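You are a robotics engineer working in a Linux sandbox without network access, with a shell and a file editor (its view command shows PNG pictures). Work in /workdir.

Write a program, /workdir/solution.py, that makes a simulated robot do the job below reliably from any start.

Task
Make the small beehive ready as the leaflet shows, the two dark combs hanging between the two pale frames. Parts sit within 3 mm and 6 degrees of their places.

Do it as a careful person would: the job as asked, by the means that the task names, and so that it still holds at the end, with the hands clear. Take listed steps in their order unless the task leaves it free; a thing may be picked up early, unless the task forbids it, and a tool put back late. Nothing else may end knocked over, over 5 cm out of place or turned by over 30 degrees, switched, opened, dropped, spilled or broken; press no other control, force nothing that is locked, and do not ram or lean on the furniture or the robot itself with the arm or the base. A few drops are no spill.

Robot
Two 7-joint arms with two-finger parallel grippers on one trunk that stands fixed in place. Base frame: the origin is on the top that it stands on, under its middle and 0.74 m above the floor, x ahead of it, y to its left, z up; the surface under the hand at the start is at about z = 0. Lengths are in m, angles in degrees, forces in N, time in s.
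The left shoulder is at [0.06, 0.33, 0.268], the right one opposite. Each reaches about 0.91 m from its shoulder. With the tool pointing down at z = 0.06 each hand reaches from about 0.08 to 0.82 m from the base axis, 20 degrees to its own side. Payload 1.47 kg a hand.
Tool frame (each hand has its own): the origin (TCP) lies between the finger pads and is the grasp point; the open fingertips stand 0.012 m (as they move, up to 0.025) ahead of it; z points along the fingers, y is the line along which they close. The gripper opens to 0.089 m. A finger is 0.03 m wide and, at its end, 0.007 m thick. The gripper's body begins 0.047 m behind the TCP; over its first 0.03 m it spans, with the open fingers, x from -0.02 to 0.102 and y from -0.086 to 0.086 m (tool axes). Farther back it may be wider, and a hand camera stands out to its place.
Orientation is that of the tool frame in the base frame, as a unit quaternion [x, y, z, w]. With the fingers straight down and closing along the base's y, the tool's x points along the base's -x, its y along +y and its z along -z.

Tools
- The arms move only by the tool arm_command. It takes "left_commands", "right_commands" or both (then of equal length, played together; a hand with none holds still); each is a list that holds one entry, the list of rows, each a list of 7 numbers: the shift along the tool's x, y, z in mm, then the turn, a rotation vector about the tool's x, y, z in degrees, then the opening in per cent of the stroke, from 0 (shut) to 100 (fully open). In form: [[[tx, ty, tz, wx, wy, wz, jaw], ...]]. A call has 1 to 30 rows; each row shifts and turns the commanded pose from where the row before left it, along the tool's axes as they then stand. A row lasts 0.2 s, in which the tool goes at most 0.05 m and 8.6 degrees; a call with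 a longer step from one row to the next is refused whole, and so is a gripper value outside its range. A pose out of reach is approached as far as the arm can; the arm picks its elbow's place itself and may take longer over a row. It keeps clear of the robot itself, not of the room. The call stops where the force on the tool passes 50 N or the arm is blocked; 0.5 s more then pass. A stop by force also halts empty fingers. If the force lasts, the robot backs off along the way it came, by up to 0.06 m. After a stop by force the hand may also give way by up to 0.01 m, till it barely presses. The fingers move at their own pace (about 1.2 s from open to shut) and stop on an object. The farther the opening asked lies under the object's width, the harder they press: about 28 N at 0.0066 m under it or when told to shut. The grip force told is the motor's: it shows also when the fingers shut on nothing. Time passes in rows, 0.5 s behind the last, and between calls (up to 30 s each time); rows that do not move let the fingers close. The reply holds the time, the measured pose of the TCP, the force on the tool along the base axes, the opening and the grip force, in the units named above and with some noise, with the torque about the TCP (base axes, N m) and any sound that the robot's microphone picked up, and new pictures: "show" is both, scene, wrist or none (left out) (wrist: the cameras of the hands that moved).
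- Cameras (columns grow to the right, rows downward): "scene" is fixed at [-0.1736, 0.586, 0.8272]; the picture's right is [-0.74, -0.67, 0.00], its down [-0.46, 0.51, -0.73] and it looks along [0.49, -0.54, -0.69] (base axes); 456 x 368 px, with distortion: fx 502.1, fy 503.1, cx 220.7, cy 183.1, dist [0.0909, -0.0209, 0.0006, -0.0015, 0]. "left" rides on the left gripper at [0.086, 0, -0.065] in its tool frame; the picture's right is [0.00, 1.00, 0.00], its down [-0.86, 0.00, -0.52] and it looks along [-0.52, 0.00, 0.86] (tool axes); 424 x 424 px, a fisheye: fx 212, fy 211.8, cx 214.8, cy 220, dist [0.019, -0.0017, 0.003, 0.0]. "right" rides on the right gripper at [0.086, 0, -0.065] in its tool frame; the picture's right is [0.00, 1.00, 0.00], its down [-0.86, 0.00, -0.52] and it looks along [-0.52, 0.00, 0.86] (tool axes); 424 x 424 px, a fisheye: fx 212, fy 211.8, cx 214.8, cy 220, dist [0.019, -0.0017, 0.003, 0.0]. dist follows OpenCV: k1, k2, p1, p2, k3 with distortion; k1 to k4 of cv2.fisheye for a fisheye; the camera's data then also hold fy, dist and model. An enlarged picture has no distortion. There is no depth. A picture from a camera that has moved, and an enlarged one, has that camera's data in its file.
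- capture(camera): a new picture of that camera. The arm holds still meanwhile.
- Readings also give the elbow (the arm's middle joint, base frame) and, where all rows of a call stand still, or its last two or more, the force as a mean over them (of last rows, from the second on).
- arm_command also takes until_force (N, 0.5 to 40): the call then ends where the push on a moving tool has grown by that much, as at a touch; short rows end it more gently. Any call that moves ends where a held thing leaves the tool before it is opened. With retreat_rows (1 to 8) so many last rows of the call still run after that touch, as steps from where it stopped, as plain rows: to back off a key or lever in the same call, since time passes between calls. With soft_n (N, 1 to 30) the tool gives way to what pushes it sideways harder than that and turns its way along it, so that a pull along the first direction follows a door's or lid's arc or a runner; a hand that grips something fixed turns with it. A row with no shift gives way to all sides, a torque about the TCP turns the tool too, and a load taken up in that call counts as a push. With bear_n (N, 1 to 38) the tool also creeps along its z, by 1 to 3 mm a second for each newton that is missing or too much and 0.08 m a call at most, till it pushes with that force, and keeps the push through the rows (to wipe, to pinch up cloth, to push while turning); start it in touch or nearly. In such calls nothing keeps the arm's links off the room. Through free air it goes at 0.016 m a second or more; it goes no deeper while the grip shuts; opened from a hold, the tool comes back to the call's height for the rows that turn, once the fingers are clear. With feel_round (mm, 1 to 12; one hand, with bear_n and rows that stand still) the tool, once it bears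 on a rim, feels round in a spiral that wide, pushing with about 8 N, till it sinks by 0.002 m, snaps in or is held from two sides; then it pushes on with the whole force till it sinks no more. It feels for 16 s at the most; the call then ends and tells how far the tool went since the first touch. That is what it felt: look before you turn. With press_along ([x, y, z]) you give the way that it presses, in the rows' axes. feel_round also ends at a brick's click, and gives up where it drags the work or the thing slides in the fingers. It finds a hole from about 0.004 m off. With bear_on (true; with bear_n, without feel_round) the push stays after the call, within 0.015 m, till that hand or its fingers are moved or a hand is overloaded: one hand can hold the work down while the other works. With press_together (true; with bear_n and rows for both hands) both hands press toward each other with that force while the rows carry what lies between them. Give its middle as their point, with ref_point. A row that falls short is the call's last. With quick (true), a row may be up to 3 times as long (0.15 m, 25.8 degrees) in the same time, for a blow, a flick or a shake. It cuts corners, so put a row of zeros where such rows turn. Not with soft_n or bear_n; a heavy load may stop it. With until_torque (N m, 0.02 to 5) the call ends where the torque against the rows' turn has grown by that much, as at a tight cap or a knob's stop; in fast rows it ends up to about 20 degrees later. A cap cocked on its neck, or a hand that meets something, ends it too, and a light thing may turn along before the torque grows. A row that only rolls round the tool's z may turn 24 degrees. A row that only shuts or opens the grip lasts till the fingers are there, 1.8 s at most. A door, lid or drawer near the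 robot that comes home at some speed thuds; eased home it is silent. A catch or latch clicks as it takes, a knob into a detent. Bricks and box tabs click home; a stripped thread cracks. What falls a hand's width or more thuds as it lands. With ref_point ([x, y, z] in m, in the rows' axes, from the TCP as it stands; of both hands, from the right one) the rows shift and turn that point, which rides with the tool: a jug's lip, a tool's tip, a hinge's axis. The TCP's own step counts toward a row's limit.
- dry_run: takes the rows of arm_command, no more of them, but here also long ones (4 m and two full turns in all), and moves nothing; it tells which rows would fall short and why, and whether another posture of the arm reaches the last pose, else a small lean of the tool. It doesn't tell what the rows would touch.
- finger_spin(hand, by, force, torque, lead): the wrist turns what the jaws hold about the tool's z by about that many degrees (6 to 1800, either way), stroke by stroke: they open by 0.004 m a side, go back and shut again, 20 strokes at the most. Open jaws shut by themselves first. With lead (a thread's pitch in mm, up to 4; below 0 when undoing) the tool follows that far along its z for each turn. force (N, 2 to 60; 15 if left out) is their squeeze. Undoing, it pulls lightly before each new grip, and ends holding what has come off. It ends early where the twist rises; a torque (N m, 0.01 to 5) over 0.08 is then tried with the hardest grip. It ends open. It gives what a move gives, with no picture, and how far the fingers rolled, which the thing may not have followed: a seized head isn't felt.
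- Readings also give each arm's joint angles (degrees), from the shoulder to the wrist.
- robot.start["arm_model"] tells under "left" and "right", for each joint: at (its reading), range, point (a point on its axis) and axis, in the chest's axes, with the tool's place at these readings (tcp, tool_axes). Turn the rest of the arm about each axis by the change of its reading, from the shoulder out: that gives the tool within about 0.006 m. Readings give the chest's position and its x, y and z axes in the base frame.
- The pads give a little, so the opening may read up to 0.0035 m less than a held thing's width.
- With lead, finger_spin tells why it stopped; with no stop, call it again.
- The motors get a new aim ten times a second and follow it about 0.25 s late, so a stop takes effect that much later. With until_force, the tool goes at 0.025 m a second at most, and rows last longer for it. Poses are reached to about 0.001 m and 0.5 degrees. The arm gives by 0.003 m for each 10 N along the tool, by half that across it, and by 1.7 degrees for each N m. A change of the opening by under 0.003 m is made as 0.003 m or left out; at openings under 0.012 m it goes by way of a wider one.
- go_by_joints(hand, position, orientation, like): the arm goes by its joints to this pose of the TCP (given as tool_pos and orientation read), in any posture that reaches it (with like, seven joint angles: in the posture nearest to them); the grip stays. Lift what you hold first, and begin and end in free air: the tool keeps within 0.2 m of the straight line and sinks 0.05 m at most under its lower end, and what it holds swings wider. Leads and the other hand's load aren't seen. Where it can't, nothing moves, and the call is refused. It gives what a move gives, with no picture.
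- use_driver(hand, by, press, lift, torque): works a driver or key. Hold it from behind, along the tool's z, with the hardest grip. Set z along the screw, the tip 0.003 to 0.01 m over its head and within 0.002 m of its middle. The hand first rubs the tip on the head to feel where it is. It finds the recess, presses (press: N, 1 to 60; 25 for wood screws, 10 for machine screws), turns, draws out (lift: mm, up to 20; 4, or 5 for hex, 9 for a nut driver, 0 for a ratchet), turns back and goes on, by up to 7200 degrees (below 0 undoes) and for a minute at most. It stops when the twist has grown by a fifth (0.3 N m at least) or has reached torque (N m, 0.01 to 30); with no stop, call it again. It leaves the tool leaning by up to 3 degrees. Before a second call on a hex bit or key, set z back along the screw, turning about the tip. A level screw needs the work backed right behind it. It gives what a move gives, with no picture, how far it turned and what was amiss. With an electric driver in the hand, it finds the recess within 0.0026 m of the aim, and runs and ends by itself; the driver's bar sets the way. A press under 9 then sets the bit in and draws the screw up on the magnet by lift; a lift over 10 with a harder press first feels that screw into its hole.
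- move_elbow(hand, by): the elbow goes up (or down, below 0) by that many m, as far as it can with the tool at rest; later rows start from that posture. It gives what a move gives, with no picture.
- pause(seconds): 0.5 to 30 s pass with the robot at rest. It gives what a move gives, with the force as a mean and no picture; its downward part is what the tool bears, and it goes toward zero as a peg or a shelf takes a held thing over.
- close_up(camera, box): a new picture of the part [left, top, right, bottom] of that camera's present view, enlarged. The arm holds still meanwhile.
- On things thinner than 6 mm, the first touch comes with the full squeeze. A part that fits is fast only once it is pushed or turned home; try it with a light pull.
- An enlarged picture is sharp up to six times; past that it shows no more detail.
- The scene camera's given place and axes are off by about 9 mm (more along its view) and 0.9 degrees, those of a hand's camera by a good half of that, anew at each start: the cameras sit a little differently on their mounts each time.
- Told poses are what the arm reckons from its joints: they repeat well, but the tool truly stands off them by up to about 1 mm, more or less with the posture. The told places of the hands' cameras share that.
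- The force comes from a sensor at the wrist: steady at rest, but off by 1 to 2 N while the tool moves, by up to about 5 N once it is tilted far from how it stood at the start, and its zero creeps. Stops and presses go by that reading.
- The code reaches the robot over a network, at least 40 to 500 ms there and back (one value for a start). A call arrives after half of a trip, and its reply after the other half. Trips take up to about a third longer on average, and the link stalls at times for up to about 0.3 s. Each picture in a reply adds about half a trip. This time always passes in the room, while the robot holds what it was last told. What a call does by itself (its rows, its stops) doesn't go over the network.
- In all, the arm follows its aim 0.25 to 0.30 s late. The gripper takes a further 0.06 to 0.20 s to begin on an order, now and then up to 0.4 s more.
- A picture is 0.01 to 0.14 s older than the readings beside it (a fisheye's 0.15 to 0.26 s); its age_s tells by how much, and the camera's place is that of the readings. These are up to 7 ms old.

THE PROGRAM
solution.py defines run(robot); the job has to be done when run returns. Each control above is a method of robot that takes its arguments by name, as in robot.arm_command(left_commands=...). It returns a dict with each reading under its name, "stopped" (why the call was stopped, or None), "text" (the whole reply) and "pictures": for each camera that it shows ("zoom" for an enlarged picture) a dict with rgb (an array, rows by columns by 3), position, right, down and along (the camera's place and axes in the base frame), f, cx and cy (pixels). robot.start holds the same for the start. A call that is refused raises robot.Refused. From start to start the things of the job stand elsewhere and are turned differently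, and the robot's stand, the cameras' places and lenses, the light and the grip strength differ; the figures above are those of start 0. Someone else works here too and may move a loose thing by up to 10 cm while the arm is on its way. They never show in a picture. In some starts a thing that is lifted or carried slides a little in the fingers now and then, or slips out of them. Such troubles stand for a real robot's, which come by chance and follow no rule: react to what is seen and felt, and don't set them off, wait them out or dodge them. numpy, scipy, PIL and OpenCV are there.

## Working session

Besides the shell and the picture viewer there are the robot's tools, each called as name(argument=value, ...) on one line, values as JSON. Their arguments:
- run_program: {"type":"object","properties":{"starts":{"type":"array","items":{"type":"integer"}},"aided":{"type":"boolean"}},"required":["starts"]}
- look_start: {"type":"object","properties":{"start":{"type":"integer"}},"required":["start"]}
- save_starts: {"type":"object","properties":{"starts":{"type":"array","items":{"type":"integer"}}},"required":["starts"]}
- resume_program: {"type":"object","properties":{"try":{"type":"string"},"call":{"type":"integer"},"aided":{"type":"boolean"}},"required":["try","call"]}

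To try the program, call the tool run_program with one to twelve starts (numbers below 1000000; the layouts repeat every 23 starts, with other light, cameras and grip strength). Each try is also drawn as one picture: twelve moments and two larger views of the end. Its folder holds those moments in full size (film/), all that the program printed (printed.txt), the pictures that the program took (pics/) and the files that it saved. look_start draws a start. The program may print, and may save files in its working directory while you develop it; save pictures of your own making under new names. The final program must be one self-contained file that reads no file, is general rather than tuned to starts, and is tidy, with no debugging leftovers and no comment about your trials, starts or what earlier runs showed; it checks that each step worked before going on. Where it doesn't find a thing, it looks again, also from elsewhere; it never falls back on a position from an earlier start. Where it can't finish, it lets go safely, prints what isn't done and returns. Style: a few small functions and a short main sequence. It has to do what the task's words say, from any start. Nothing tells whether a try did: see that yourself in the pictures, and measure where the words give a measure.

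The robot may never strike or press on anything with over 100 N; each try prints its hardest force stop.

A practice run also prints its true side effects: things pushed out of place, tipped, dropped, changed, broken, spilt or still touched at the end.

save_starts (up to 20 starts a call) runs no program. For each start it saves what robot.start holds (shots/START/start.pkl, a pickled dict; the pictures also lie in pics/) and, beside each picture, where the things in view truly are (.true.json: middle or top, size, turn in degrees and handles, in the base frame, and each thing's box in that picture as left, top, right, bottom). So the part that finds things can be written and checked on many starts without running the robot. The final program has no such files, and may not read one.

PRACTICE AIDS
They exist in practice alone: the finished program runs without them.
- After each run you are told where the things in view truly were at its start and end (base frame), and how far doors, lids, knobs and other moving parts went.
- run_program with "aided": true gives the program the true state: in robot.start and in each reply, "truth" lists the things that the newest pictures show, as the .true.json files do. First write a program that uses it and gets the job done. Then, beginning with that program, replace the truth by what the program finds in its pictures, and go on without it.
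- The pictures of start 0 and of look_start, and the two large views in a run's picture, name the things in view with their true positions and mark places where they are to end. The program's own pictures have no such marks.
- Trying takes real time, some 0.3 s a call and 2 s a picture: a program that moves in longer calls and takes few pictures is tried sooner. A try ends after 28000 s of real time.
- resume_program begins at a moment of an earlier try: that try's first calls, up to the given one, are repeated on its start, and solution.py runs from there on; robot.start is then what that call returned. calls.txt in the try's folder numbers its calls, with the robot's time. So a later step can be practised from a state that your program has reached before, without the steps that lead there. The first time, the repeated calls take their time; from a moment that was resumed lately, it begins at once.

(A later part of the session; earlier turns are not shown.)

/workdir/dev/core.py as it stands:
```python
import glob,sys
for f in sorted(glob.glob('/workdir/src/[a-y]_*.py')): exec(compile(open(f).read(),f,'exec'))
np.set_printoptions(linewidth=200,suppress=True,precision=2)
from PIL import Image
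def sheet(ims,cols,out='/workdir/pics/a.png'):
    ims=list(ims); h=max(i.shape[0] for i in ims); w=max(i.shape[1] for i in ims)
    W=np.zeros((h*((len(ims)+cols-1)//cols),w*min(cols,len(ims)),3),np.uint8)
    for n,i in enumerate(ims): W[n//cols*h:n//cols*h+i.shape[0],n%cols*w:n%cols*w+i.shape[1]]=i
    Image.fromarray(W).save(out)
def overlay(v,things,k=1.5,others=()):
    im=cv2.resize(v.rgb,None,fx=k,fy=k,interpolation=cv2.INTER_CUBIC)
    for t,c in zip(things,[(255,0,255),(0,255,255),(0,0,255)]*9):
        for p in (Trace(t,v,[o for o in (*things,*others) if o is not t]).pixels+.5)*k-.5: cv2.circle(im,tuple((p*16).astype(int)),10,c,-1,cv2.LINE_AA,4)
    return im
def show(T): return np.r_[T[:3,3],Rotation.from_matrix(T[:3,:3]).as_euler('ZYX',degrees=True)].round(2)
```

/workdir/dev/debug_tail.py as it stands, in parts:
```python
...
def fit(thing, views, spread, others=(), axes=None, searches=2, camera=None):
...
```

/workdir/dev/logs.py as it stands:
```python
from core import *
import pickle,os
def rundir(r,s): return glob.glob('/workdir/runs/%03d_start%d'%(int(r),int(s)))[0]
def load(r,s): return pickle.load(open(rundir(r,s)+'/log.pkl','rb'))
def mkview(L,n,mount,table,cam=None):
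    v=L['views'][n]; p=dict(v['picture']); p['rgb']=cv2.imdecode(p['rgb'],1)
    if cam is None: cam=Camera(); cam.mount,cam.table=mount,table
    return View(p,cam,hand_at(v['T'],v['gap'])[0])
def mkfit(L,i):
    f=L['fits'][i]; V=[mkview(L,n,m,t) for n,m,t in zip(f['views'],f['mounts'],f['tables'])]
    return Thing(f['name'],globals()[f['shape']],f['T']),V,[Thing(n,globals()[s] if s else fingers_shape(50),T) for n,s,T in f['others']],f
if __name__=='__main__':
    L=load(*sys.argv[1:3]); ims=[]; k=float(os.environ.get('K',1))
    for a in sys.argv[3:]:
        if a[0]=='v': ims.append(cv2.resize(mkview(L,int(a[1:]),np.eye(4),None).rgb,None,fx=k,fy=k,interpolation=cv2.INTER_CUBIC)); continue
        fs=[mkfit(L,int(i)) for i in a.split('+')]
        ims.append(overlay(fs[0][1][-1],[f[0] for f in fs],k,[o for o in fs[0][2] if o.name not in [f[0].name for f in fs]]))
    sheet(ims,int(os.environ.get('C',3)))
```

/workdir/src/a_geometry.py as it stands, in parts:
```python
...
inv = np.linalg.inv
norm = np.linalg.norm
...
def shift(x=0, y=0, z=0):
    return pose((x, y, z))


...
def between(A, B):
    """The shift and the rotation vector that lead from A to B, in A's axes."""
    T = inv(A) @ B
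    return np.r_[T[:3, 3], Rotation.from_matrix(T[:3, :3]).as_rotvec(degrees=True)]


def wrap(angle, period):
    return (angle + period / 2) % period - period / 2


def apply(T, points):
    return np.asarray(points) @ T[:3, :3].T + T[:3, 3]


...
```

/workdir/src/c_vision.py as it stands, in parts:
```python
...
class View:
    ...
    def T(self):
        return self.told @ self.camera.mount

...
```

```bash
cd /workdir; f() { sed -n "/$2/,\$p" $1 | sed 's/  */ /g; s/\[ /[/g' | cut -c1-150; }; f runs/016_start10/log.txt "===== queen" | head -50; echo; f runs/016_start0/log.txt "===== feeder" | grep -E "fit|=====|done|STOP" | head -32
```

```text
 70.8 ===== queen excluder [177.1 127.4 12. -74.2 0. 0. ]
 92.3 l go 0 [150.3 619.9 399.5 -0.1 0.1 179.8] gap 88.7 F [0.3 0.3 -0.1] [-69 -31 -2 117 -1 94 -71] 
 94.1 r ar 1 [150.1 -620.2 399.8 0.1 0.1 179.9] gap 14.5 F [0.1 0.2 -0.5] 
 97.9 r go 0 [177.1 127.7 179.5 -164.3 0.1 -180. ] gap 14.5 F [0. -0.3 -0.4] [60 4 16 121 -1 55 -119] 
 99.0 fit#8 queen excluder [18] share 0.80 d [0.4 -0.6 -0.1 0. 0.1 0.3] at [177.4 126.9 11.9 -73.8 0.1 -0.1] 
 100.2 r ar 2 [177.1 126.5 158. -163.8 -0.3 179.7] gap 14.5 F [-0.1 0.2 0. ] 
 101.2 fit#9 queen excluder [19] share 0.77 d [0.2 -0.1 0. -0. 0. -0.3] at [177.5 126.7 12. -74.1 0. -0.1] 
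 101.2 fit#10 queen excluder [19] share 0.74 d [0.4 0.1 -0.1 -0.1 0.2 0. ] at [177.7 126.7 11.9 -74.1 0. -0.3] 
 101.2 fit#11 queen excluder [18, 19] share 0.75 d [-0.2 0. 0.1 0. 0.1 0.1] at [177.2 126.7 12. -74. 0.1 -0.2] 
 103.0 r ar 1 [177.9 127.8 142.1 -163.7 -0. -179.9] gap 14.5 F [-0.2 0.1 -0.4] 
 103.8 r ar 1 [178.5 126.3 142. -163.7 -0. -179.9] gap 14.5 F [-0.1 -0.1 -0.3] 
 104.5 r ar 1 [177.3 126.9 141.8 -163.7 -0. -179.9] gap 14.5 F [0.1 0.1 -0.4] 
 106.7 r ar 8 4 [177.1 126.4 117.8 -163.7 -0. -179.9] gap 14.5 F [0. 0.2 0. ] 
 107.8 r ar 1 [177.1 126.2 117.5 -164.1 -0. -179.9] gap 4.8 F [0. 0.1 -0.2] 
 109.8 r ar 7 [176.7 126.1 141.5 -164.1 -0. -179.9] gap 4.8 F [-0.3 0.1 -1.1] 
 112.4 r ar 10 [177.1 126.5 260.9 -164.1 -0. -179.9] gap 4.8 F [-0.1 -0.3 -1.2] 
 117.8 r go 0 [298.7 -237.3 261.1 -80.6 0.3 -180. ] gap 4.8 F [0.1 0. -1.2] [22 -45 -1 149 0 77 102] 
 118.8 fit#12 queen excluder [20] share 0.70 d [-0.2 0. 0.4 0. -0.2 0.1] at [298.5 -236. 155.1 9.4 -0. 0.3] 
 118.8 fit#13 queen excluder [20] share 0.73 d [0.6 -0. 0.3 -0. -0.6 0. ] at [298.4 -235.6 154.8 9.4 -0. 0.9] 
 118.8 fit#14 hive [20] share 0.77 d [1. 0.3 -0.4 0. 0. 0. ] at [346.2 -228.7 -0.4 -170.4 0. 0. ] 
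 118.8 fit#15 hive [20] share 0.76 d [0. 0. -0. 0. 0. -0.] at [346.2 -228.7 -0.5 -170.4 0. 0. ] 
 120.1 r ar 1 [298.7 -237.2 260.7 -80. -0.1 179.7] gap 4.8 F [0.2 -0.1 -0.9] 
 120.9 r ar 1 [299.8 -237.5 260.8 -80.1 -0.1 179.7] gap 4.8 F [0. 0.2 -1. ] 
 123.4 r ar 9 5 [299.9 -237.5 216.5 -80. -0.1 179.5] gap 4.8 F [-0.2 0. -1. ] 
 124.4 fit#16 queen excluder [21] share 0.72 d [-0. -0.2 0.6 -0.2 0. -0.1] at [299.1 -237.1 110.3 9.9 0.5 -0.2] 
 124.4 fit#17 queen excluder [21] share 0.77 d [0.6 0. 0.1 -0. -0.5 0. ] at [299. -237. 110.2 9.9 0.5 0.3] 
 124.4 fit#18 hive [21] share 0.77 d [0.1 -0.2 0.3 0. 0. 0. ] at [346.3 -228.9 -0.1 -170.4 0. 0. ] 
 124.4 fit#19 hive [21] share 0.77 d [0. -0. 0. 0. 0. 0.] at [346.3 -228.9 -0.1 -170.4 0. 0. ] 
 125.8 r ar 1 [298.6 -238. 216.1 -80.5 0. -179.6] gap 4.8 F [0.1 0. -0.9] 
 126.5 r ar 1 5 [298.5 -238. 212.1 -80.5 0. -179.6] gap 4.8 F [0. -0.4 -0.8] 
 127.3 r ar 1 [298.4 -238. 212.1 -80.5 0. -179.6] gap 4.8 F [0. -0.1 -1.2] 
 130.5 r ar 13 3 [299.3 -237.8 194.1 -80.5 0. -179.6] gap 4.8 F [0. 0. -1.1] 
 134.4 r ar 15 5 [299.3 -237.4 123.4 -80.5 0. -179.6] gap 4.8 F [0. -0.1 0. ] STOP row 15 (right hand): touch
 135.1 r ar 1 [299.2 -237.3 124.8 -80.5 -0.2 -179.7] gap 4.8 F [0.2 -2.4 -1.9] 
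 135.9 r ar 1 5 [299.9 -237.2 124. -80.5 0. -179.6] gap 4.8 F [-0.1 -3.3 -0.1] 
 137.0 r ar 9 3 [300.3 -237. 123.4 -80.5 0. -179.6] gap 4.8 F [0.1 -0.2 -0.3] STOP row 3 (right hand): touch
 138.5 r ar 1 [298.6 -237.7 125.6 -80.5 0.1 -179.3] gap 4.8 F [2.8 0.8 -1.5] 
 139.6 r ar 1 5 [298.8 -237.8 123.2 -80.5 0.2 -179.6] gap 4.8 F [1. 0.5 -0.4] STOP row 1 (right hand): touch
 140.5 r ar 1 [299.5 -238.6 124.8 -80.6 -0. -179.7] gap 4.8 F [0.2 0.1 -1.2] 
 141.2 r ar 1 5 [300. -238. 123.3 -80.5 0. -179.6] gap 4.8 F [-0.4 0.1 -0.3] 
 142.3 r ar 9 3 [300. -238. 123.3 -80.5 0. -179.6] gap 4.8 F [-0.1 0. 0. ] STOP row 2 (right hand): touch
 143.0 r ar 1 [299.2 -239. 125.6 -80.6 0. -179.6] gap 4.8 F [0.1 0. -1.1] 
 144.2 r ar 1 5 [299.7 -238.8 123.5 -80.5 0.1 -179.7] gap 4.8 F [-0.4 -0.1 -0.1] STOP row 1 (right hand): touch
 145.0 r ar 1 [298.3 -237.1 125.2 -80.6 -0.1 -179.6] gap 4.8 F [1.2 -1.8 -1.1] 
 145.7 r ar 1 5 [298.7 -237.1 123.5 -80.5 0.1 -179.7] gap 4.8 F [-0.1 -1. 1.8] 
 146.9 r ar 9 3 [298.6 -237.1 123.5 -80.5 0.1 -179.7] gap 4.8 F [-0.1 -0.2 0. ] STOP row 3 (right hand): touch
 147.7 r ar 1 [299.6 -237. 124.7 -80.5 -0. -179.7] gap 4.8 F [-0.3 -0.5 -1.4] 
 148.8 r ar 1 5 [299.8 -237. 123.2 -80.6 0.1 -179.7] gap 4.8 F [-0.4 -0.2 -0.7] STOP row 1 (right hand): touch
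 149.6 r ar 1 [298.6 -238.1 125.5 -80.5 -0. -179.5] gap 4.8 F [1.5 1. -1.2] 
 150.6 r ar 1 5 [298.7 -239.1 123.4 -80.5 0. -179.6] gap 4.8 F [-0.3 0. -0.1] STOP row 1 (right hand): touch

 137.8 ===== feeder trough [616.2 343.3 3.5 99.3 0. 0. ]
 142.8 fit#22 feeder trough [23] share 0.71 d [-0.6 0.3 -2.6 -0.2 0.1 -0.3] at [615.5 343.5 0.9 99. 0.2 0.1] 
 145.1 fit#23 feeder trough [24] share 0.67 d [0.1 -0.1 0.1 -0. -0. 0. ] at [615.7 343.4 1. 99. 0.2 0.1] 
 145.1 fit#24 feeder trough [24] share 0.67 d [0. 0. 0. -0. -0. 0.] at [615.7 343.4 1. 99. 0.2 0.1] 
 145.1 fit#25 feeder trough [23, 24] share 0.67 d [-0.1 0. -0.1 -0. -0. 0. ] at [615.7 343.5 0.9 99. 0.2 0.1] 
 165.1 fit#26 feeder trough [25] share 0.27 d [-0. 0.5 0.1 0.3 -0.1 -0.2] at [423.3 -8.5 154. 166.9 -0. 0.4] 
 165.1 fit#27 feeder trough [25] share 0.65 d [1.2 -0. 6.2 0. 0.2 0.1] at [423.2 -8.5 147.7 166.9 -0.2 0.4] 
 165.1 fit#28 hive [25] share 0.73 d [-0.6 -0.3 -0.2 0. 0. -0. ] at [343.1 10.5 0.1 -13.4 0. 0. ] 
 165.1 fit#29 hive [25] share 0.73 d [-0. -0. -0. 0. 0. 0.] at [343.1 10.5 0.1 -13.4 0. 0. ] 
 171.6 fit#30 feeder trough [26] share 0.65 d [0.1 -0.2 -0.3 0. 0.1 0.2] at [420.6 -9.1 120.9 166.2 -0. -0. ] 
 171.6 fit#31 feeder trough [26] share 0.66 d [-0.1 -0. -0. 0. 0.1 0. ] at [420.6 -9.1 120.9 166.2 -0.1 -0. ] 
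 171.6 fit#32 hive [26] share 0.80 d [0. 0. 0. 0. 0. -0.] at [343.2 10.5 0.1 -13.4 0. 0. ] 
 171.6 fit#33 hive [26] share 0.80 d [0. -0. 0. 0. 0. 0.] at [343.2 10.5 0.1 -13.4 0. 0. ] 
 183.2 l ar 6 3 [418. -6.7 123.2 166.7 12.3 179.8] gap 4.7 F [0.2 -0.6 0.6] STOP row 6 (left hand): touch
 188.0 fit#34 feeder trough [27] share 0.67 d [-0. -0.2 0.4 -0.1 -0.4 -0.5] at [423.2 -8. 12.5 166.1 0.4 0.1] 
 188.0 fit#35 feeder trough [27] share 0.69 d [-0.1 0. 0.2 -0. -0.1 -0. ] at [423.1 -8. 12.7 166.1 0.4 0.1] 
 188.0 done feeder trough [-0.6 -0.5 0.4 0.1 0.4 -0.5]
 188.0 ===== float [478.5 329.2 1.1 2. 0. 0. ]
 192.7 fit#36 float [28] share 0.78 d [0.2 -1.2 0.3 0.3 -0. -1.4] at [478.8 328.2 1.4 0.6 -0. 0.3] 
 195.0 fit#37 float [29] share 0.76 d [-0.1 0.1 -0.4 0. -0. 0. ] at [478.7 328.4 1. 0.6 -0.1 0.3] 
 195.0 fit#38 float [29] share 0.76 d [0. 0. -0.1 -0. -0. -0.1] at [478.7 328.4 0.9 0.5 -0.1 0.3] 
 195.0 fit#39 float [28, 29] share 0.74 d [0.1 0.1 -0.2 -0.1 0. -0. ] at [478.7 328.4 0.8 0.6 -0. 0.3] 
 210.5 fit#40 float [30] share 0.31 d [-0.4 -0.3 0.1 -0.1 -0.1 0.1] at [417.1 -33.2 155.1 166. 0.4 0.2] 
 210.5 fit#41 float [30] share 0.50 d [1.2 -0. -3.2 0. 0.6 -0. ] at [417.5 -31.1 158.3 166. 0.4 -0.4] 
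 210.5 fit#42 hive [30] share 0.79 d [0.6 0.1 0.1 0. 0. -0.1] at [343.7 10.6 0.2 -13.5 0. 0. ] 
 210.5 fit#43 hive [30] share 0.78 d [0. 0. 0. 0. 0. 0.] at [343.8 10.7 0.3 -13.5 0. 0. ] 
 210.5 fit#44 feeder trough [30] share 0.64 d [0.3 0.1 0.1 0. -0. 0.3] at [424. -7.9 12.7 166.3 0.4 0.1] 
 216.1 fit#45 float [31] share 0.55 d [0. 0.2 0.4 -0.1 -0.4 0.2] at [417.8 -32. 93.4 166.3 0.6 0.7] 
 216.1 fit#46 float [31] share 0.57 d [-0.1 0. 0.1 -0. -0. 0. ] at [417.8 -32.1 93.3 166.3 0.6 0.7] 
 216.1 fit#47 hive [31] share 0.82 d [0.3 0.4 0.2 0. 0. 0.2] at [344. 11.1 0.5 -13.3 0. 0. ] 
 216.1 fit#48 hive [31] share 0.82 d [-0. 0. 0.1 0. 0. 0. ] at [344. 11.1 0.5 -13.3 0. 0. ] 
 216.1 fit#49 feeder trough [31] share 0.65 d [0.2 -0. 0.2 -0. -0. 0. ] at [424.5 -7.2 13.2 166.5 0.4 0.1] 
```

```bash
cd /workdir; f() { sed -n "/$2/,\$p" $1 | sed 's/  */ /g; s/\[ /[/g' | cut -c1-125; }; f runs/016_start5/log.txt "===== queen" | grep -E "=====|done|STOP"; f runs/016_start5/log.txt "===== entrance"
```

```text
 72.5 ===== queen excluder [283.8 166.6 12. -85.7 0. 0. ]
 135.5 r ar 8 3 [334.4 -144. 117.7 0. 0.1 -179.5] gap 4.8 F [-0.2 0.1 0.4] STOP row 8 (right hand): touch
 140.3 done queen excluder [-0.2 -0.4 -0.1 0.1 0.6 -0.1]
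 140.3 ===== feeder trough [415.7 1.8 1.9 -8.5 0. 0. ]
 182.9 r ar 8 3 [334. -110. 114.7 -89.9 0.6 -179.9] gap 4.8 F [-0.4 0.1 0.6] STOP row 7 (right hand): touch
 187.9 done feeder trough [0.2 -0.3 0.9 0.2 -0.1 0.5]
 187.9 ===== float [103.6 -41.7 0.4 50. 0. 0. ]
 235.1 l ar 8 3 [309.6 -110.6 119.5 0.4 11.6 179.7] gap 12.1 F [-0.1 0. 0.8] STOP row 5 (left hand): touch
 239.7 done float [-0.4 -0. 3.6 1.4 -0.3 -0.1]
 239.7 ===== float [381.8 312.8 1.9 -7.9 0. 0. ]
 281.3 l ar 8 3 [359.5 -109.1 116. 0.6 -0.3 -179.8] gap 12.1 F [0.1 -0.1 0.7] STOP row 5 (left hand): touch
 286.6 done float [0.6 -1.8 4.6 0. -0.1 -0.1]
 286.6 ===== pale frame [290.3 79.3 18. -85.7 0. 0. ]
 325.9 l ar 6 3 [332.6 -169. 127. -179.4 -0.5 179.9] gap 18.0 F [0. 0.2 0.9] STOP row 6 (left hand): touch
 331.3 done pale frame [0.8 -0.1 0.3 0.3 0.1 0. ]
 331.3 ===== comb [296.3 -0.5 18. -85.7 0. 0. ]
 368.1 l ar 8 3 [334.9 -205.2 126.9 -179.4 -0.3 179.8] gap 18.0 F [-0.4 0.5 0.6] STOP row 8 (left hand): touch
 373.2 done comb [0.5 -0.8 -0.4 -0.5 0. -0.2]
 373.2 ===== comb [287.4 119.2 18. -85.7 0. 0. ]
 408.5 l ar 9 3 [335.1 -240.8 135.9 0.2 -1.1 -179.7] gap 18.0 F [-2. 0.1 -0.6] STOP row 9 (left hand): touch
 413.2 l ar 7 3 [335.1 -240.6 127.9 0.2 -1.1 -179.8] gap 18.0 F [0. -0.2 1. ] STOP row 7 (left hand): touch
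 418.6 done comb [0. 0.4 -1.9 0.4 -0.5 -0.9]
 418.6 ===== pale frame [293.3 39.4 18. -85.7 0. 0. ]
 458.8 r ar 7 3 [334.8 -277.1 128.9 0.7 0. 180. ] gap 18.0 F [0.1 0.6 0.5] STOP row 6 (right hand): touch
 463.8 done pale frame [0.2 -2.6 1.4 -1.3 -0.1 0.2]
 463.8 ===== entrance slide [517.1 166.8 2.6 -71.6 0. 71. ]
 530.4 r ar 8 3 [426.7 -231. 78.9 0.2 8.8 -179.9] gap 13.9 F [0. 0.2 0.1] STOP row 6 (right hand): touch
 536.2 done entrance slide [0.3 -0.3 -0.3 -0.5 -0. 0.1]
 536.2 ===== crown board [274. -480.9 0.1 -87.6 0. 0. ]
 463.8 ===== entrance slide [517.1 166.8 2.6 -71.6 0. 71. ]
 467.7 r go 0 [150. -620.2 400.3 -0. -0.1 -179.9] gap 22.8 F [0.2 0.1 -0.2] [-69 -31 -2 117 -1 94 -71] 
 469.1 l ar 1 [150.3 619.8 399.4 -0.2 0.1 179.8] gap 60.0 F [-0.1 -0.2 0. ] 
 472.3 l go 0 [480.1 154.5 175.3 18.5 -0.1 -179.9] gap 60.0 F [-0.1 0.2 0.2] [15 1 8 125 0 54 41] 
 473.3 fit#124 entrance slide [58] share 0.83 d [0.9 0.5 1.1 -0.2 -0.1 0.8] at [517.8 167.7 3.7 -70.8 -0.2 71.1] 
 475.3 l ar 6 [480. 154.5 65.8 19. 0.3 179.8] gap 60.0 F [0. 0. 0.4] 
 476.3 fit#125 entrance slide [59] share 0.84 d [-0.1 0. 0. 0.2 0.2 -0.1] at [517.7 167.8 3.6 -70.9 0. 70.9] 
 476.3 fit#126 entrance slide [59] share 0.84 d [-0. 0. -0. 0.1 0. -0. ] at [517.7 167.7 3.6 -70.9 0.1 70.9] 
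 476.3 fit#127 entrance slide [58, 59] share 0.83 d [0.1 0. 0.1 0.1 -0. -0. ] at [517.8 167.8 3.7 -70.9 0.1 71. ] 
 477.3 l ar 1 [480.6 154.7 49.7 19. -0. -179.8] gap 60.0 F [-0.1 0.2 0.3] 
 479.7 l ar 9 4 [480.7 154.7 25.4 19. -0. -179.8] gap 60.0 F [-0.3 -0.1 0.8] 
 481.6 l ar 1 [480.6 154.8 25.4 19. 0.1 -179.6] gap 50.0 F [-0.2 -0.2 0.8] 
 483.6 l ar 7 [481.2 154.9 48.8 19. -0. -179.8] gap 50.0 F [0.1 0. -0.3] 
 487.2 l ar 15 [480.4 154.2 222.8 19. 0.1 -179.8] gap 50.0 F [0. 0. -0.1] 
 489.6 l go 0 [380.2 13.7 281. 90.2 20.5 -179.8] gap 50.0 F [-0.1 0. 0. ] [36 -15 2 128 20 56 118] 
 490.9 r ar 1 [150.5 -620.1 400. 0. 0. -179.9] gap 20.1 F [0. 0.3 -0.2] 
 494.5 r go 0 [380.2 -78. 300.2 -90.2 60.7 179.7] gap 20.1 F [0.1 0.1 -0.7] [12 -25 0 146 69 66 67] 
 495.6 fit#128 entrance slide [60] share 0.60 d [2.1 -1.4 -0.4 -0.3 -0.4 -0.4] at [382.4 41.5 246.4 -0.3 -0.2 50.2] 
 496.5 r ar 1 [381.8 -62. 290.9 -89.6 60.1 -179.6] gap 20.1 F [0.4 -0.6 0.1] 
 497.6 fit#129 entrance slide [61] share 0.58 d [-0. 0.1 0.2 -0.1 -0. 0. ] at [382.4 41.6 246.5 -0.3 -0.2 50.1] 
 497.6 fit#130 entrance slide [61] share 0.67 d [-0. 2.8 0.5 -1. -0.1 0.7] at [382.1 44.2 246.5 0.4 -0.4 49. ] 
 497.6 fit#131 entrance slide [60, 61] share 0.54 d [0. 0. -0.1 0.1 -0.4 0.1] at [382.2 44.2 246.4 0.5 -0.8 49.1] 
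 498.6 r ar 1 [382.3 -44.3 285. -87.9 59.1 -178.2] gap 20.1 F [0.1 -0.5 -0.4] 
 500.7 r ar 8 4 [382.3 -24.8 271.8 -88. 59.1 -178.4] gap 20.1 F [0.4 -1.9 -0.1] 
 501.9 r ar 1 [381.8 -24.9 271.5 -88. 59.1 -178.5] gap 13.9 F [-1.8 -1.5 -0.1] 
 503.1 l ar 1 [380.2 13.7 281. 90.2 20.6 -179.9] gap 59.7 F [0.1 -0.1 0. ] 
 504.7 l ar 5 [380.2 22.5 303.1 90.2 20.6 179.9] gap 59.7 F [0. -0.1 0.1] 
 506.1 l ar 4 [380.4 43.6 359.5 90.2 20.6 179.9] gap 59.7 F [0.2 0.1 0.2] 
 510.7 l go 0 [150.2 620. 399.4 0.1 -0.2 -179.9] gap 59.7 F [0. -0.1 0.5] [-69 -32 -2 118 -1 94 -71] 
 513.2 r go 0 [437.7 -230.8 227.7 0.4 10. 179.8] gap 13.9 F [-0.1 0.6 -0.3] [11 -7 2 123 2 74 12] 
 514.2 fit#132 entrance slide [62] share 0.60 d [-0.2 -0.2 -0.4 0.1 0.1 -0. ] at [411.3 -230.4 159.6 90.5 0.1 -0.1] 
 514.2 fit#133 entrance slide [62] share 0.68 d [2. -0.1 -1.5 0. -1.4 0. ] at [412.2 -230.3 161.3 90.5 0.1 1.3] 
 514.2 fit#134 hive [62] share 0.75 d [-0.2 -0.3 -0.5 0. 0. -0. ] at [334.6 -192. 0.1 90.6 0. 0. ] 
 514.2 fit#135 hive [62] share 0.75 d [-0. -0. -0.1 0. 0. 0. ] at [334.5 -192. 0. 90.6 0. 0. ] 
 515.4 r ar 1 [434.7 -231. 227.8 0.9 8.8 -179.8] gap 13.9 F [0. 0.5 -0.3] 
 520.2 r ar 21 5 [433.4 -230.9 126.5 1. 8.8 -179.9] gap 13.9 F [0. 0.3 -0.2] 
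 521.3 fit#136 entrance slide [63] share 0.73 d [0.6 0.4 -0.7 -0.1 0.4 0. ] at [410.4 -231.4 59.8 91. -0.1 -0.3] 
 521.3 fit#137 entrance slide [63] share 0.75 d [0.5 -0. -0.3 0. -0.2 0. ] at [410.7 -231.4 60.1 91. -0.1 -0.1] 
 521.3 fit#138 hive [63] share 0.59 d [-0. -0.1 0.7 0. 0. -0.2] at [334.5 -192. 0.8 90.5 0. 0. ] 
 521.3 fit#139 hive [63] share 0.60 d [0.2 -0. 0.2 0. 0. -0. ] at [334.7 -192. 1. 90.5 0. 0. ] 
 522.4 r ar 1 [426.8 -231.3 126.1 0.4 8.8 -179.9] gap 13.9 F [0.3 -0.3 -0.2] 
 523.4 r ar 2 5 [427. -231.4 121. 0.2 8.8 -179.9] gap 13.9 F [0.2 0.1 -0.4] 
 524.1 r ar 1 [427. -231.4 120.7 0.2 8.8 -179.9] gap 13.9 F [0. 0.3 -0.3] 
 527.1 r ar 12 3 [426.6 -231.2 102.4 0.2 8.8 -179.9] gap 13.9 F [0.5 0.6 -0.4] 
 528.5 r ar 4 5 [426.5 -231.2 83.6 0.2 8.8 -179.9] gap 13.9 F [0.1 0.5 -0.4] 
 530.4 r ar 8 3 [426.7 -231. 78.9 0.2 8.8 -179.9] gap 13.9 F [0. 0.2 0.1] STOP row 6 (right hand): touch
 531.9 r ar 1 [426.7 -231. 78.8 0.2 8.8 -179.9] gap 20.7 F [0.1 0.4 -0.2] 
 533.5 r ar 5 [430.6 -231.5 102.7 0.2 8.8 -179.9] gap 20.7 F [0.1 -0.2 -0.3] 
 535.2 r ar 5 [442.7 -231.1 182.3 0.2 8.8 -179.9] gap 20.7 F [0.2 0.4 -0.4] 
 536.2 fit#140 entrance slide [64] share 0.51 d [0.1 -0. -0.2 -0.2 -0.2 0.3] at [404. -231.2 12.1 90.6 -0. -0.5] 
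 536.2 fit#141 entrance slide [64] share 0.56 d [-0.1 -0.1 -0.5 -0.4 -0.5 0.2] at [404.2 -231.6 11.5 90.7 0.4 -1. ] 
 536.2 done entrance slide [0.3 -0.3 -0.3 -0.5 -0. 0.1]
 536.2 ===== crown board [274. -480.9 0.1 -87.6 0. 0. ]
 537.2 r ar 1 [442.6 -230.9 182.1 0.4 8.8 -179.9] gap 20.7 F [0.3 0.2 -0.7] 
 540.6 r go 0 [274.2 -498.7 179.8 -177.8 0. 179.9] gap 20.7 F [0.1 0.1 -0.1] [-39 -38 1 158 1 60 139] 
 541.6 fit#142 crown board [65] share 0.74 d [-0.2 1.1 0.3 -0.2 -0.1 -0.4] at [273.8 -479.8 0.4 -88. -0.2 0.1] 
 543.6 r ar 6 [274.5 -497.7 75.4 -178.1 -0. -179.7] gap 20.7 F [-0.1 0.2 0.1] 
 544.7 fit#143 crown board [66] share 0.75 d [-0.5 -0.3 0.3 0. -0.1 -0.1] at [273.4 -480.1 0.7 -88.1 -0.2 0.2] 
 544.7 fit#144 crown board [66] share 0.75 d [-0. -0. 0. 0. -0. -0.] at [273.4 -480.2 0.7 -88.2 -0.2 0.2] 
 544.7 fit#145 crown board [65, 66] share 0.74 d [0.2 0.3 -0.1 -0.1 -0.1 0.1] at [273.6 -479.9 0.6 -88. -0.2 0.2] 
 545.8 r ar 1 [274.7 -498. 59.6 -178.1 0.3 179.9] gap 20.7 F [0.1 0.2 0. ] 
 546.6 r ar 1 [273.1 -497.8 59.3 -178.1 0.3 -180. ] gap 20.7 F [0.2 0.4 0.3] 
 547.4 r ar 1 [274.3 -498. 59.5 -178.1 0.3 -180. ] gap 20.7 F [0.1 0.5 0.2] 
 549.6 r ar 8 4 [275. -497.7 35.6 -178.1 0.3 179.9] gap 20.7 F [0.1 0.4 0. ] 
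 551.2 r ar 1 [275. -497.8 35.6 -178.1 0.3 -180. ] gap 16.0 F [0. 0.1 -0.3] 
 551.2 TROUBLE the grip missed
 551.2 
```

```bash
cd /workdir/dev; cat > cmp.py <<'EOF'
from logs import *
NM={'pale frame':'foundation frame','comb':'comb frame','float':'cork float','roof':'hive roof'}
def compare(L,only=None):
    last={}
    for i,f in enumerate(L['fits']): last[(f['views'][-1],f['name'])]=i
    first={}
    for i,f in enumerate(L['fits']): first.setdefault((f['views'][-1],f['name']),i)
    for (n,name),i in last.items():
        if name=='hive' or (only and only not in name): continue
        f=L['fits'][i]; sh=globals()[f['shape']]; mid=(sh.low+sh.high)/2; T0=L['fits'][first[n,name]]['T0']
        tr=[t for t in L['views'][n]['truth'] or [] if t['name']==NM.get(name,name)]
        if not tr: continue
        t=min(tr,key=lambda t:norm(np.multiply(t['centre'],1000)-apply(f['T'],mid))); c=np.multiply(t['centre'],1000); R=L['views'][n]['T'][:3,:3]
        print('v%d #%d %-15s'%(n,i,name),'z%4.0f'%c[2],'true-prior(tool)',((c-apply(T0,mid))@R).round(1),'true-fit',((c-apply(f['T'],mid))@R).round(1),'dyaw %.0f'%wrap(t['yaw']-show(f['T'])[3],min(sh.period,180)),'tilt',t['tilt'],'share %.2f'%f['share'])
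if __name__=='__main__': compare(load(*sys.argv[1:3]),*sys.argv[3:])
EOF
export OMP_NUM_THREADS=1; python3 cmp.py 16 0; python3 cmp.py 16 10; python3 cmp.py 16 5
```

```text
v18 #8 queen excluder  z  61 true-prior(tool) [ 0.7  0.5 -0. ] true-fit [ 0.9  0.3 -0. ] dyaw 0 tilt 0 share 0.73
v19 #11 queen excluder  z  61 true-prior(tool) [ 0.9  0.3 -0. ] true-fit [0.8 0.3 0. ] dyaw 0 tilt 0 share 0.74
v20 #13 queen excluder  z 198 true-prior(tool) [0.  0.7 6.6] true-fit [-0.   0.8  0.5] dyaw -0 tilt 0 share 0.83
v21 #17 queen excluder  z 160 true-prior(tool) [0.  0.2 0.7] true-fit [-0.2  0.4  0.4] dyaw 0 tilt 0 share 0.79
v22 #21 queen excluder  z  61 true-prior(tool) [-0.2 -0.   0.3] true-fit [-1.2  0.5  0.9] dyaw -0 tilt 0 share 0.81
v23 #22 feeder trough   z  49 true-prior(tool) [0.2 0.7 3. ] true-fit [-0.8  1.2  0.5] dyaw 0 tilt 0 share 0.71
v24 #25 feeder trough   z  49 true-prior(tool) [-0.8  1.2  0.5] true-fit [-0.7  1.2  0.5] dyaw -0 tilt 0 share 0.67
v25 #27 feeder trough   z 195 true-prior(tool) [-0.3 -0.2  7.8] true-fit [-1.4 -0.4  1.6] dyaw 0 tilt 0 share 0.65
v26 #31 feeder trough   z 169 true-prior(tool) [-1.   0.2  0.4] true-fit [-1.2  0.5  0.7] dyaw -0 tilt 0 share 0.66
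v27 #35 feeder trough   z  61 true-prior(tool) [-1.2 -0.1 -0.1] true-fit [-1.2  0.1  0.5] dyaw 1 tilt 0 share 0.69
v28 #36 float           z  45 true-prior(tool) [ 0.2 -0.5  0.6] true-fit [-1.  -0.3  0.9] dyaw 0 tilt 0 share 0.78
v29 #39 float           z  45 true-prior(tool) [-1.  -0.3  0.9] true-fit [-0.8 -0.3  0.3] dyaw 0 tilt 0 share 0.74
v30 #41 float           z 202 true-prior(tool) [-0.6 -0.1 -2.3] true-fit [-1.7  0.3  0.8] dyaw -9 tilt 0 share 0.50
v30 #44 feeder trough   z  61 true-prior(tool) [-0.   0.6  0.1] true-fit [-0.2  0.3  0.2] dyaw 1 tilt 0 share 0.64
v31 #46 float           z 137 true-prior(tool) [-2.   0.2  1.3] true-fit [-1.6 -0.1  0.8] dyaw -8 tilt 1 share 0.57
v31 #49 feeder trough   z  61 true-prior(tool) [-0.9  0.2  0.5] true-fit [-1.  -0.   0.7] dyaw 1 tilt 0 share 0.65
v18 #8 queen excluder  z  61 true-prior(tool) [-0.8 -0.6  0. ] true-fit [-0.6  0.  -0.1] dyaw -0 tilt 0 share 0.80
v19 #11 queen excluder  z  61 true-prior(tool) [-0.6  0.  -0.1] true-fit [-0.6  0.1  0. ] dyaw -0 tilt 0 share 0.75
v20 #13 queen excluder  z 199 true-prior(tool) [-0.6  0.5  5.4] true-fit [-0.4  0.5  4.8] dyaw 1 tilt 0 share 0.73
v21 #17 queen excluder  z 154 true-prior(tool) [-0.8 -0.8  5.8] true-fit [-1.1 -0.7  5.2] dyaw 0 tilt 1 share 0.77
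v18 #8 queen excluder  z  61 true-prior(tool) [-0.1 -0.6  0. ] true-fit [1.1 0.4 0.1] dyaw 0 tilt 0 share 0.69
v19 #11 queen excluder  z  61 true-prior(tool) [1.1 0.4 0.1] true-fit [1.  0.5 0.2] dyaw 0 tilt 0 share 0.61
v20 #13 queen excluder  z 204 true-prior(tool) [0.5 0.9 0.1] true-fit [-0.1  1.   0.2] dyaw 0 tilt 0 share 0.69
v21 #17 queen excluder  z 160 true-prior(tool) [-0.5  0.7  0.9] true-fit [-0.5  0.7  0.6] dyaw 0 tilt 0 share 0.69
v22 #21 queen excluder  z  61 true-prior(tool) [0.3 0.5 0.5] true-fit [-0.3  0.1  0.5] dyaw -0 tilt 0 share 0.70
v23 #22 feeder trough   z  49 true-prior(tool) [ 0.6 -0.9  1.4] true-fit [0.2 0.5 0.8] dyaw -0 tilt 0 share 0.58
v24 #25 feeder trough   z  49 true-prior(tool) [0.2 0.5 0.8] true-fit [0.3 0.6 0.5] dyaw -0 tilt 0 share 0.54
v25 #27 feeder trough   z 203 true-prior(tool) [0.4 0.5 1.1] true-fit [-0.2  1.4  1.1] dyaw 0 tilt 0 share 0.54
v26 #31 feeder trough   z 168 true-prior(tool) [0.3 0.9 1.2] true-fit [-0.3  0.9  1.6] dyaw -0 tilt 0 share 0.57
v27 #35 feeder trough   z  61 true-prior(tool) [-1.   0.9 -0.3] true-fit [-1.   0.6  1.3] dyaw -1 tilt 0 share 0.63
v28 #36 float           z  45 true-prior(tool) [ 0.5 -0.  -0.2] true-fit [-0.4  0.1  1.3] dyaw 0 tilt 0 share 0.70
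v29 #39 float           z  45 true-prior(tool) [-0.4  0.2  1.3] true-fit [-0.3  0.1  1.2] dyaw -0 tilt 0 share 0.67
v30 #41 float           z 204 true-prior(tool) [-0.3  0.6  1.2] true-fit [-0.1  0.9  1.3] dyaw 0 tilt 1 share 0.70
v30 #44 feeder trough   z  61 true-prior(tool) [-0.1  0.   0.6] true-fit [0.  0.5 0.5] dyaw -1 tilt 0 share 0.70
v31 #46 float           z 136 true-prior(tool) [-0.3  0.1  1. ] true-fit [1.7 0.3 1.8] dyaw -0 tilt 0 share 0.45
v31 #49 feeder trough   z  61 true-prior(tool) [0.6 0.6 0.4] true-fit [0.2 0.5 0.3] dyaw -1 tilt 0 share 0.72
v32 #51 float           z  61 true-prior(tool) [-0.1  0.6 -1.3] true-fit [0.5 0.6 2.3] dyaw 0 tilt 0 share 0.84
v33 #52 float           z  45 true-prior(tool) [-0.2 -0.2  1.4] true-fit [-1.1 -0.3  0.8] dyaw 0 tilt 0 share 0.76
v34 #55 float           z  45 true-prior(tool) [-1.1 -0.3  0.8] true-fit [-1.  -0.4  0.8] dyaw 0 tilt 0 share 0.65
v35 #57 float           z 199 true-prior(tool) [-1.3  0.8  0.3] true-fit [-0.1  0.7  0.6] dyaw 0 tilt 0 share 0.68
v35 #60 feeder trough   z  61 true-prior(tool) [-0.1  0.4  0.4] true-fit [0.1 0.6 0.4] dyaw -1 tilt 0 share 0.62
v36 #62 float           z 136 true-prior(tool) [0.3 0.7 1.1] true-fit [0.7 0.3 0.8] dyaw 0 tilt 0 share 0.67
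v36 #65 feeder trough   z  61 true-prior(tool) [0.4 0.5 0.6] true-fit [0.2 0.4 0.7] dyaw -1 tilt 0 share 0.74
v37 #67 float           z  61 true-prior(tool) [ 0.4  0.7 -1.1] true-fit [-1.7  1.3  3.5] dyaw 0 tilt 0 share 0.88
v38 #68 pale frame      z  62 true-prior(tool) [-0.6 -1.4  0. ] true-fit [-0.8 -0.8 -0.1] dyaw -0 tilt 0 share 0.72
v39 #71 pale frame      z  62 true-prior(tool) [-0.8 -0.8 -0.1] true-fit [-0.7 -0.8 -0.1] dyaw -0 tilt 0 share 0.70
v40 #73 pale frame      z 200 true-prior(tool) [-0.2 -0.5 -0.2] true-fit [ 1.1 -0.6 -0.8] dyaw 0 tilt 0 share 0.67
v41 #77 pale frame      z  89 true-prior(tool) [ 0.8 -1.2 -0.7] true-fit [ 0.5 -1.  -0.3] dyaw 0 tilt 0 share 0.80
v42 #81 pale frame      z  66 true-prior(tool) [ 0.9 -1.1  0.6] true-fit [ 1.2 -0.5  2.5] dyaw 0 tilt 0 share 0.86
v43 #82 comb            z  62 true-prior(tool) [-0.6 -0.6 -0. ] true-fit [-1.2 -0.1 -0.2] dyaw 1 tilt 0 share 0.46
v44 #85 comb            z  62 true-prior(tool) [-1.2 -0.1 -0.2] true-fit [-0.7 -0.1 -0.1] dyaw 2 tilt 0 share 0.39
v45 #87 comb            z 199 true-prior(tool) [-0.1 -0.3 -0.2] true-fit [ 0.9 -1.  -1.2] dyaw 0 tilt 0 share 0.68
v46 #91 comb            z  89 true-prior(tool) [ 1.1 -1.6 -0.6] true-fit [ 0.5 -1.5 -0.3] dyaw 0 tilt 1 share 0.66
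v47 #95 comb            z  66 true-prior(tool) [ 1.1 -1.6  0.7] true-fit [-0.2 -1.1  0.6] dyaw 1 tilt 0 share 0.69
v48 #96 comb            z  62 true-prior(tool) [-0.5 -1.2  0. ] true-fit [-0.4 -1.3 -0.2] dyaw -0 tilt 0 share 0.46
v49 #99 comb            z  62 true-prior(tool) [-0.4 -1.3 -0.2] true-fit [-0.4 -1.6 -0.4] dyaw -0 tilt 0 share 0.47
v50 #101 comb            z 199 true-prior(tool) [-0.3  0.4 -0.4] true-fit [ 1.3  0.6 -0.5] dyaw 0 tilt 0 share 0.55
v51 #105 comb            z  89 true-prior(tool) [ 0.7  1.3 -0.2] true-fit [ 1.5  1.2 -1.2] dyaw 0 tilt 1 share 0.77
v52 #109 comb            z  66 true-prior(tool) [1.7 0.8 1.3] true-fit [ 1.5  0.5 -0.6] dyaw 0 tilt 0 share 0.64
v53 #110 pale frame      z  62 true-prior(tool) [-0.6 -1.5 -0. ] true-fit [0.1 0.2 0.1] dyaw -0 tilt 0 share 0.77
v54 #113 pale frame      z  62 true-prior(tool) [0.1 0.2 0.1] true-fit [-0.   0.3  0.2] dyaw -0 tilt 0 share 0.72
v55 #115 pale frame      z 198 true-prior(tool) [-0.1  0.2  0.9] true-fit [-0.1  0.4  0.6] dyaw 0 tilt 0 share 0.70
v56 #119 pale frame      z  89 true-prior(tool) [ 0.3 -0.1 -0. ] true-fit [-1.3 -0.   1.3] dyaw -0 tilt 0 share 0.78
v57 #123 pale frame      z  66 true-prior(tool) [-0.6  0.2  1.1] true-fit [-2.2  0.5  2.5] dyaw 0 tilt 0 share 0.82
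v58 #124 entrance slide  z   5 true-prior(tool) [ 1.6  0.5 -1.1] true-fit [ 0.6  0.7 -0.1] dyaw -0 tilt 71 share 0.83
v59 #127 entrance slide  z   5 true-prior(tool) [ 0.6  0.7 -0.1] true-fit [ 0.6  0.8 -0. ] dyaw -0 tilt 71 share 0.83
v60 #128 entrance slide  z 258 true-prior(tool) [ 1.5  0.1 -0.5] true-fit [0.5 2.2 0.6] dyaw 0 tilt 51 share 0.60
v61 #131 entrance slide  z 258 true-prior(tool) [0.4 2.2 0.6] true-fit [ 2.4  2.2 -1.6] dyaw -1 tilt 51 share 0.54
v62 #133 entrance slide  z 191 true-prior(tool) [ 2.3  0.5 -2.3] true-fit [ 1.1  0.8 -0.1] dyaw -0 tilt 2 share 0.68
v63 #137 entrance slide  z  90 true-prior(tool) [ 0.5  0.1 -0.7] true-fit [-0.6 -0.3  0.3] dyaw 0 tilt 0 share 0.75
v64 #141 entrance slide  z  42 true-prior(tool) [ 0.4 -0.1  0.3] true-fit [ 0.3 -0.3 -0.4] dyaw -1 tilt 0 share 0.56
v65 #142 crown board     z  12 true-prior(tool) [ 1.   1.  -0.4] true-fit [ 0.8 -0.2 -0.1] dyaw 0 tilt 0 share 0.74
v66 #145 crown board     z  12 true-prior(tool) [ 0.8 -0.2 -0.1] true-fit [ 0.6 -0.1  0.1] dyaw 0 tilt 0 share 0.74
```

```bash
cd /workdir/dev; export OMP_NUM_THREADS=1; cat > t1.py <<'EOF'
from logs import *
L=load(16,10)
t,V,O,f=mkfit(L,12); T0=f['T0']; X=f['axes']; ims=[overlay(V[0],[t],2,O)[100:,250:600]]
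for z in range(-2,11):
    t.T=X@shift(z=z)@inv(X)@T0
    q=fit(t,V,(0.7, 0.5, 0.5, 0.3, 0.5, 0.5),O,X,0); print(z,'%.2f'%q,between(X,t.T@inv(T0)@X))
    if z==5: ims.append(overlay(V[0],[t],2,O)[100:,250:600])
L=load(16,0)
for i in (41,46):
    t,V,O,f=mkfit(L,i); ims.append(overlay(V[0],[t],2,O)[:748,250:600])
sheet(ims,4)
EOF
python3 t1.py
```

```text
-2 0.63 [ 0.43  0.03 -1.37  0.04 -0.37  0.12]
-1 0.64 [ 0.23  0.04 -0.97  0.03 -0.43  0.13]
0 0.70 [-0.17  0.04  0.38  0.02 -0.19  0.11]
1 0.71 [-0.39  0.03  0.77  0.   -0.23  0.13]
2 0.70 [-0.35  0.02  2.49 -0.   -0.28  0.16]
3 0.74 [-0.39  0.04  2.93  0.   -0.39  0.17]
4 0.72 [-0.93  0.04  4.48  0.08 -0.01  0.23]
5 0.75 [-1.17  0.06  4.89  0.07 -0.1   0.24]
6 0.73 [-1.37  0.06  5.45  0.07 -0.05  0.25]
7 0.59 [-1.15  0.04  6.65  0.06 -0.33  0.27]
8 0.56 [-1.08  0.03  7.88  0.02 -0.53  0.26]
9 0.50 [-0.58  0.    9.    0.1  -0.06  0.31]
10 0.56 [-1.22  0.02  9.9   0.   -0.6   0.28]
```

```bash
cd /workdir; ls; ls src dev; wc -l src/*.py; ls runs | tail -20
```

```text
dev
old
pics
runs
shots
solution.py
src
start0
dev:
build.py
calib0.py
calib1.py
calib2.py
calib3.py
cmp.py
col.py
core.py
data.py
debug_tail.py
dump.py
layouts.py
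lib0.py
lib1.py
logs.py
m_grip.py
m_hive.py
m_left.py
m_right.py
mont.py
rep.py
sv.py
t1.py
t2.py
t_cal.py
t_crown.py
t_det.py
t_ik.py
t_plan.py
t_slide.py
vis.py

src:
a_geometry.py
b_models.py
c_vision.py
d_arm.py
e_plan.py
f_job.py
  156 src/a_geometry.py
   79 src/b_models.py
  285 src/c_vision.py
  129 src/d_arm.py
  172 src/e_plan.py
  225 src/f_job.py
 1046 total
011_start7
011_start8
011_start9
012_start16
012_start17
012_start18
012_start19
012_start20
012_start21
012_start22
013_start0
013_start10
013_start2
013_start5
014_start0
014_start5
015_start0
016_start0
016_start10
016_start5
```

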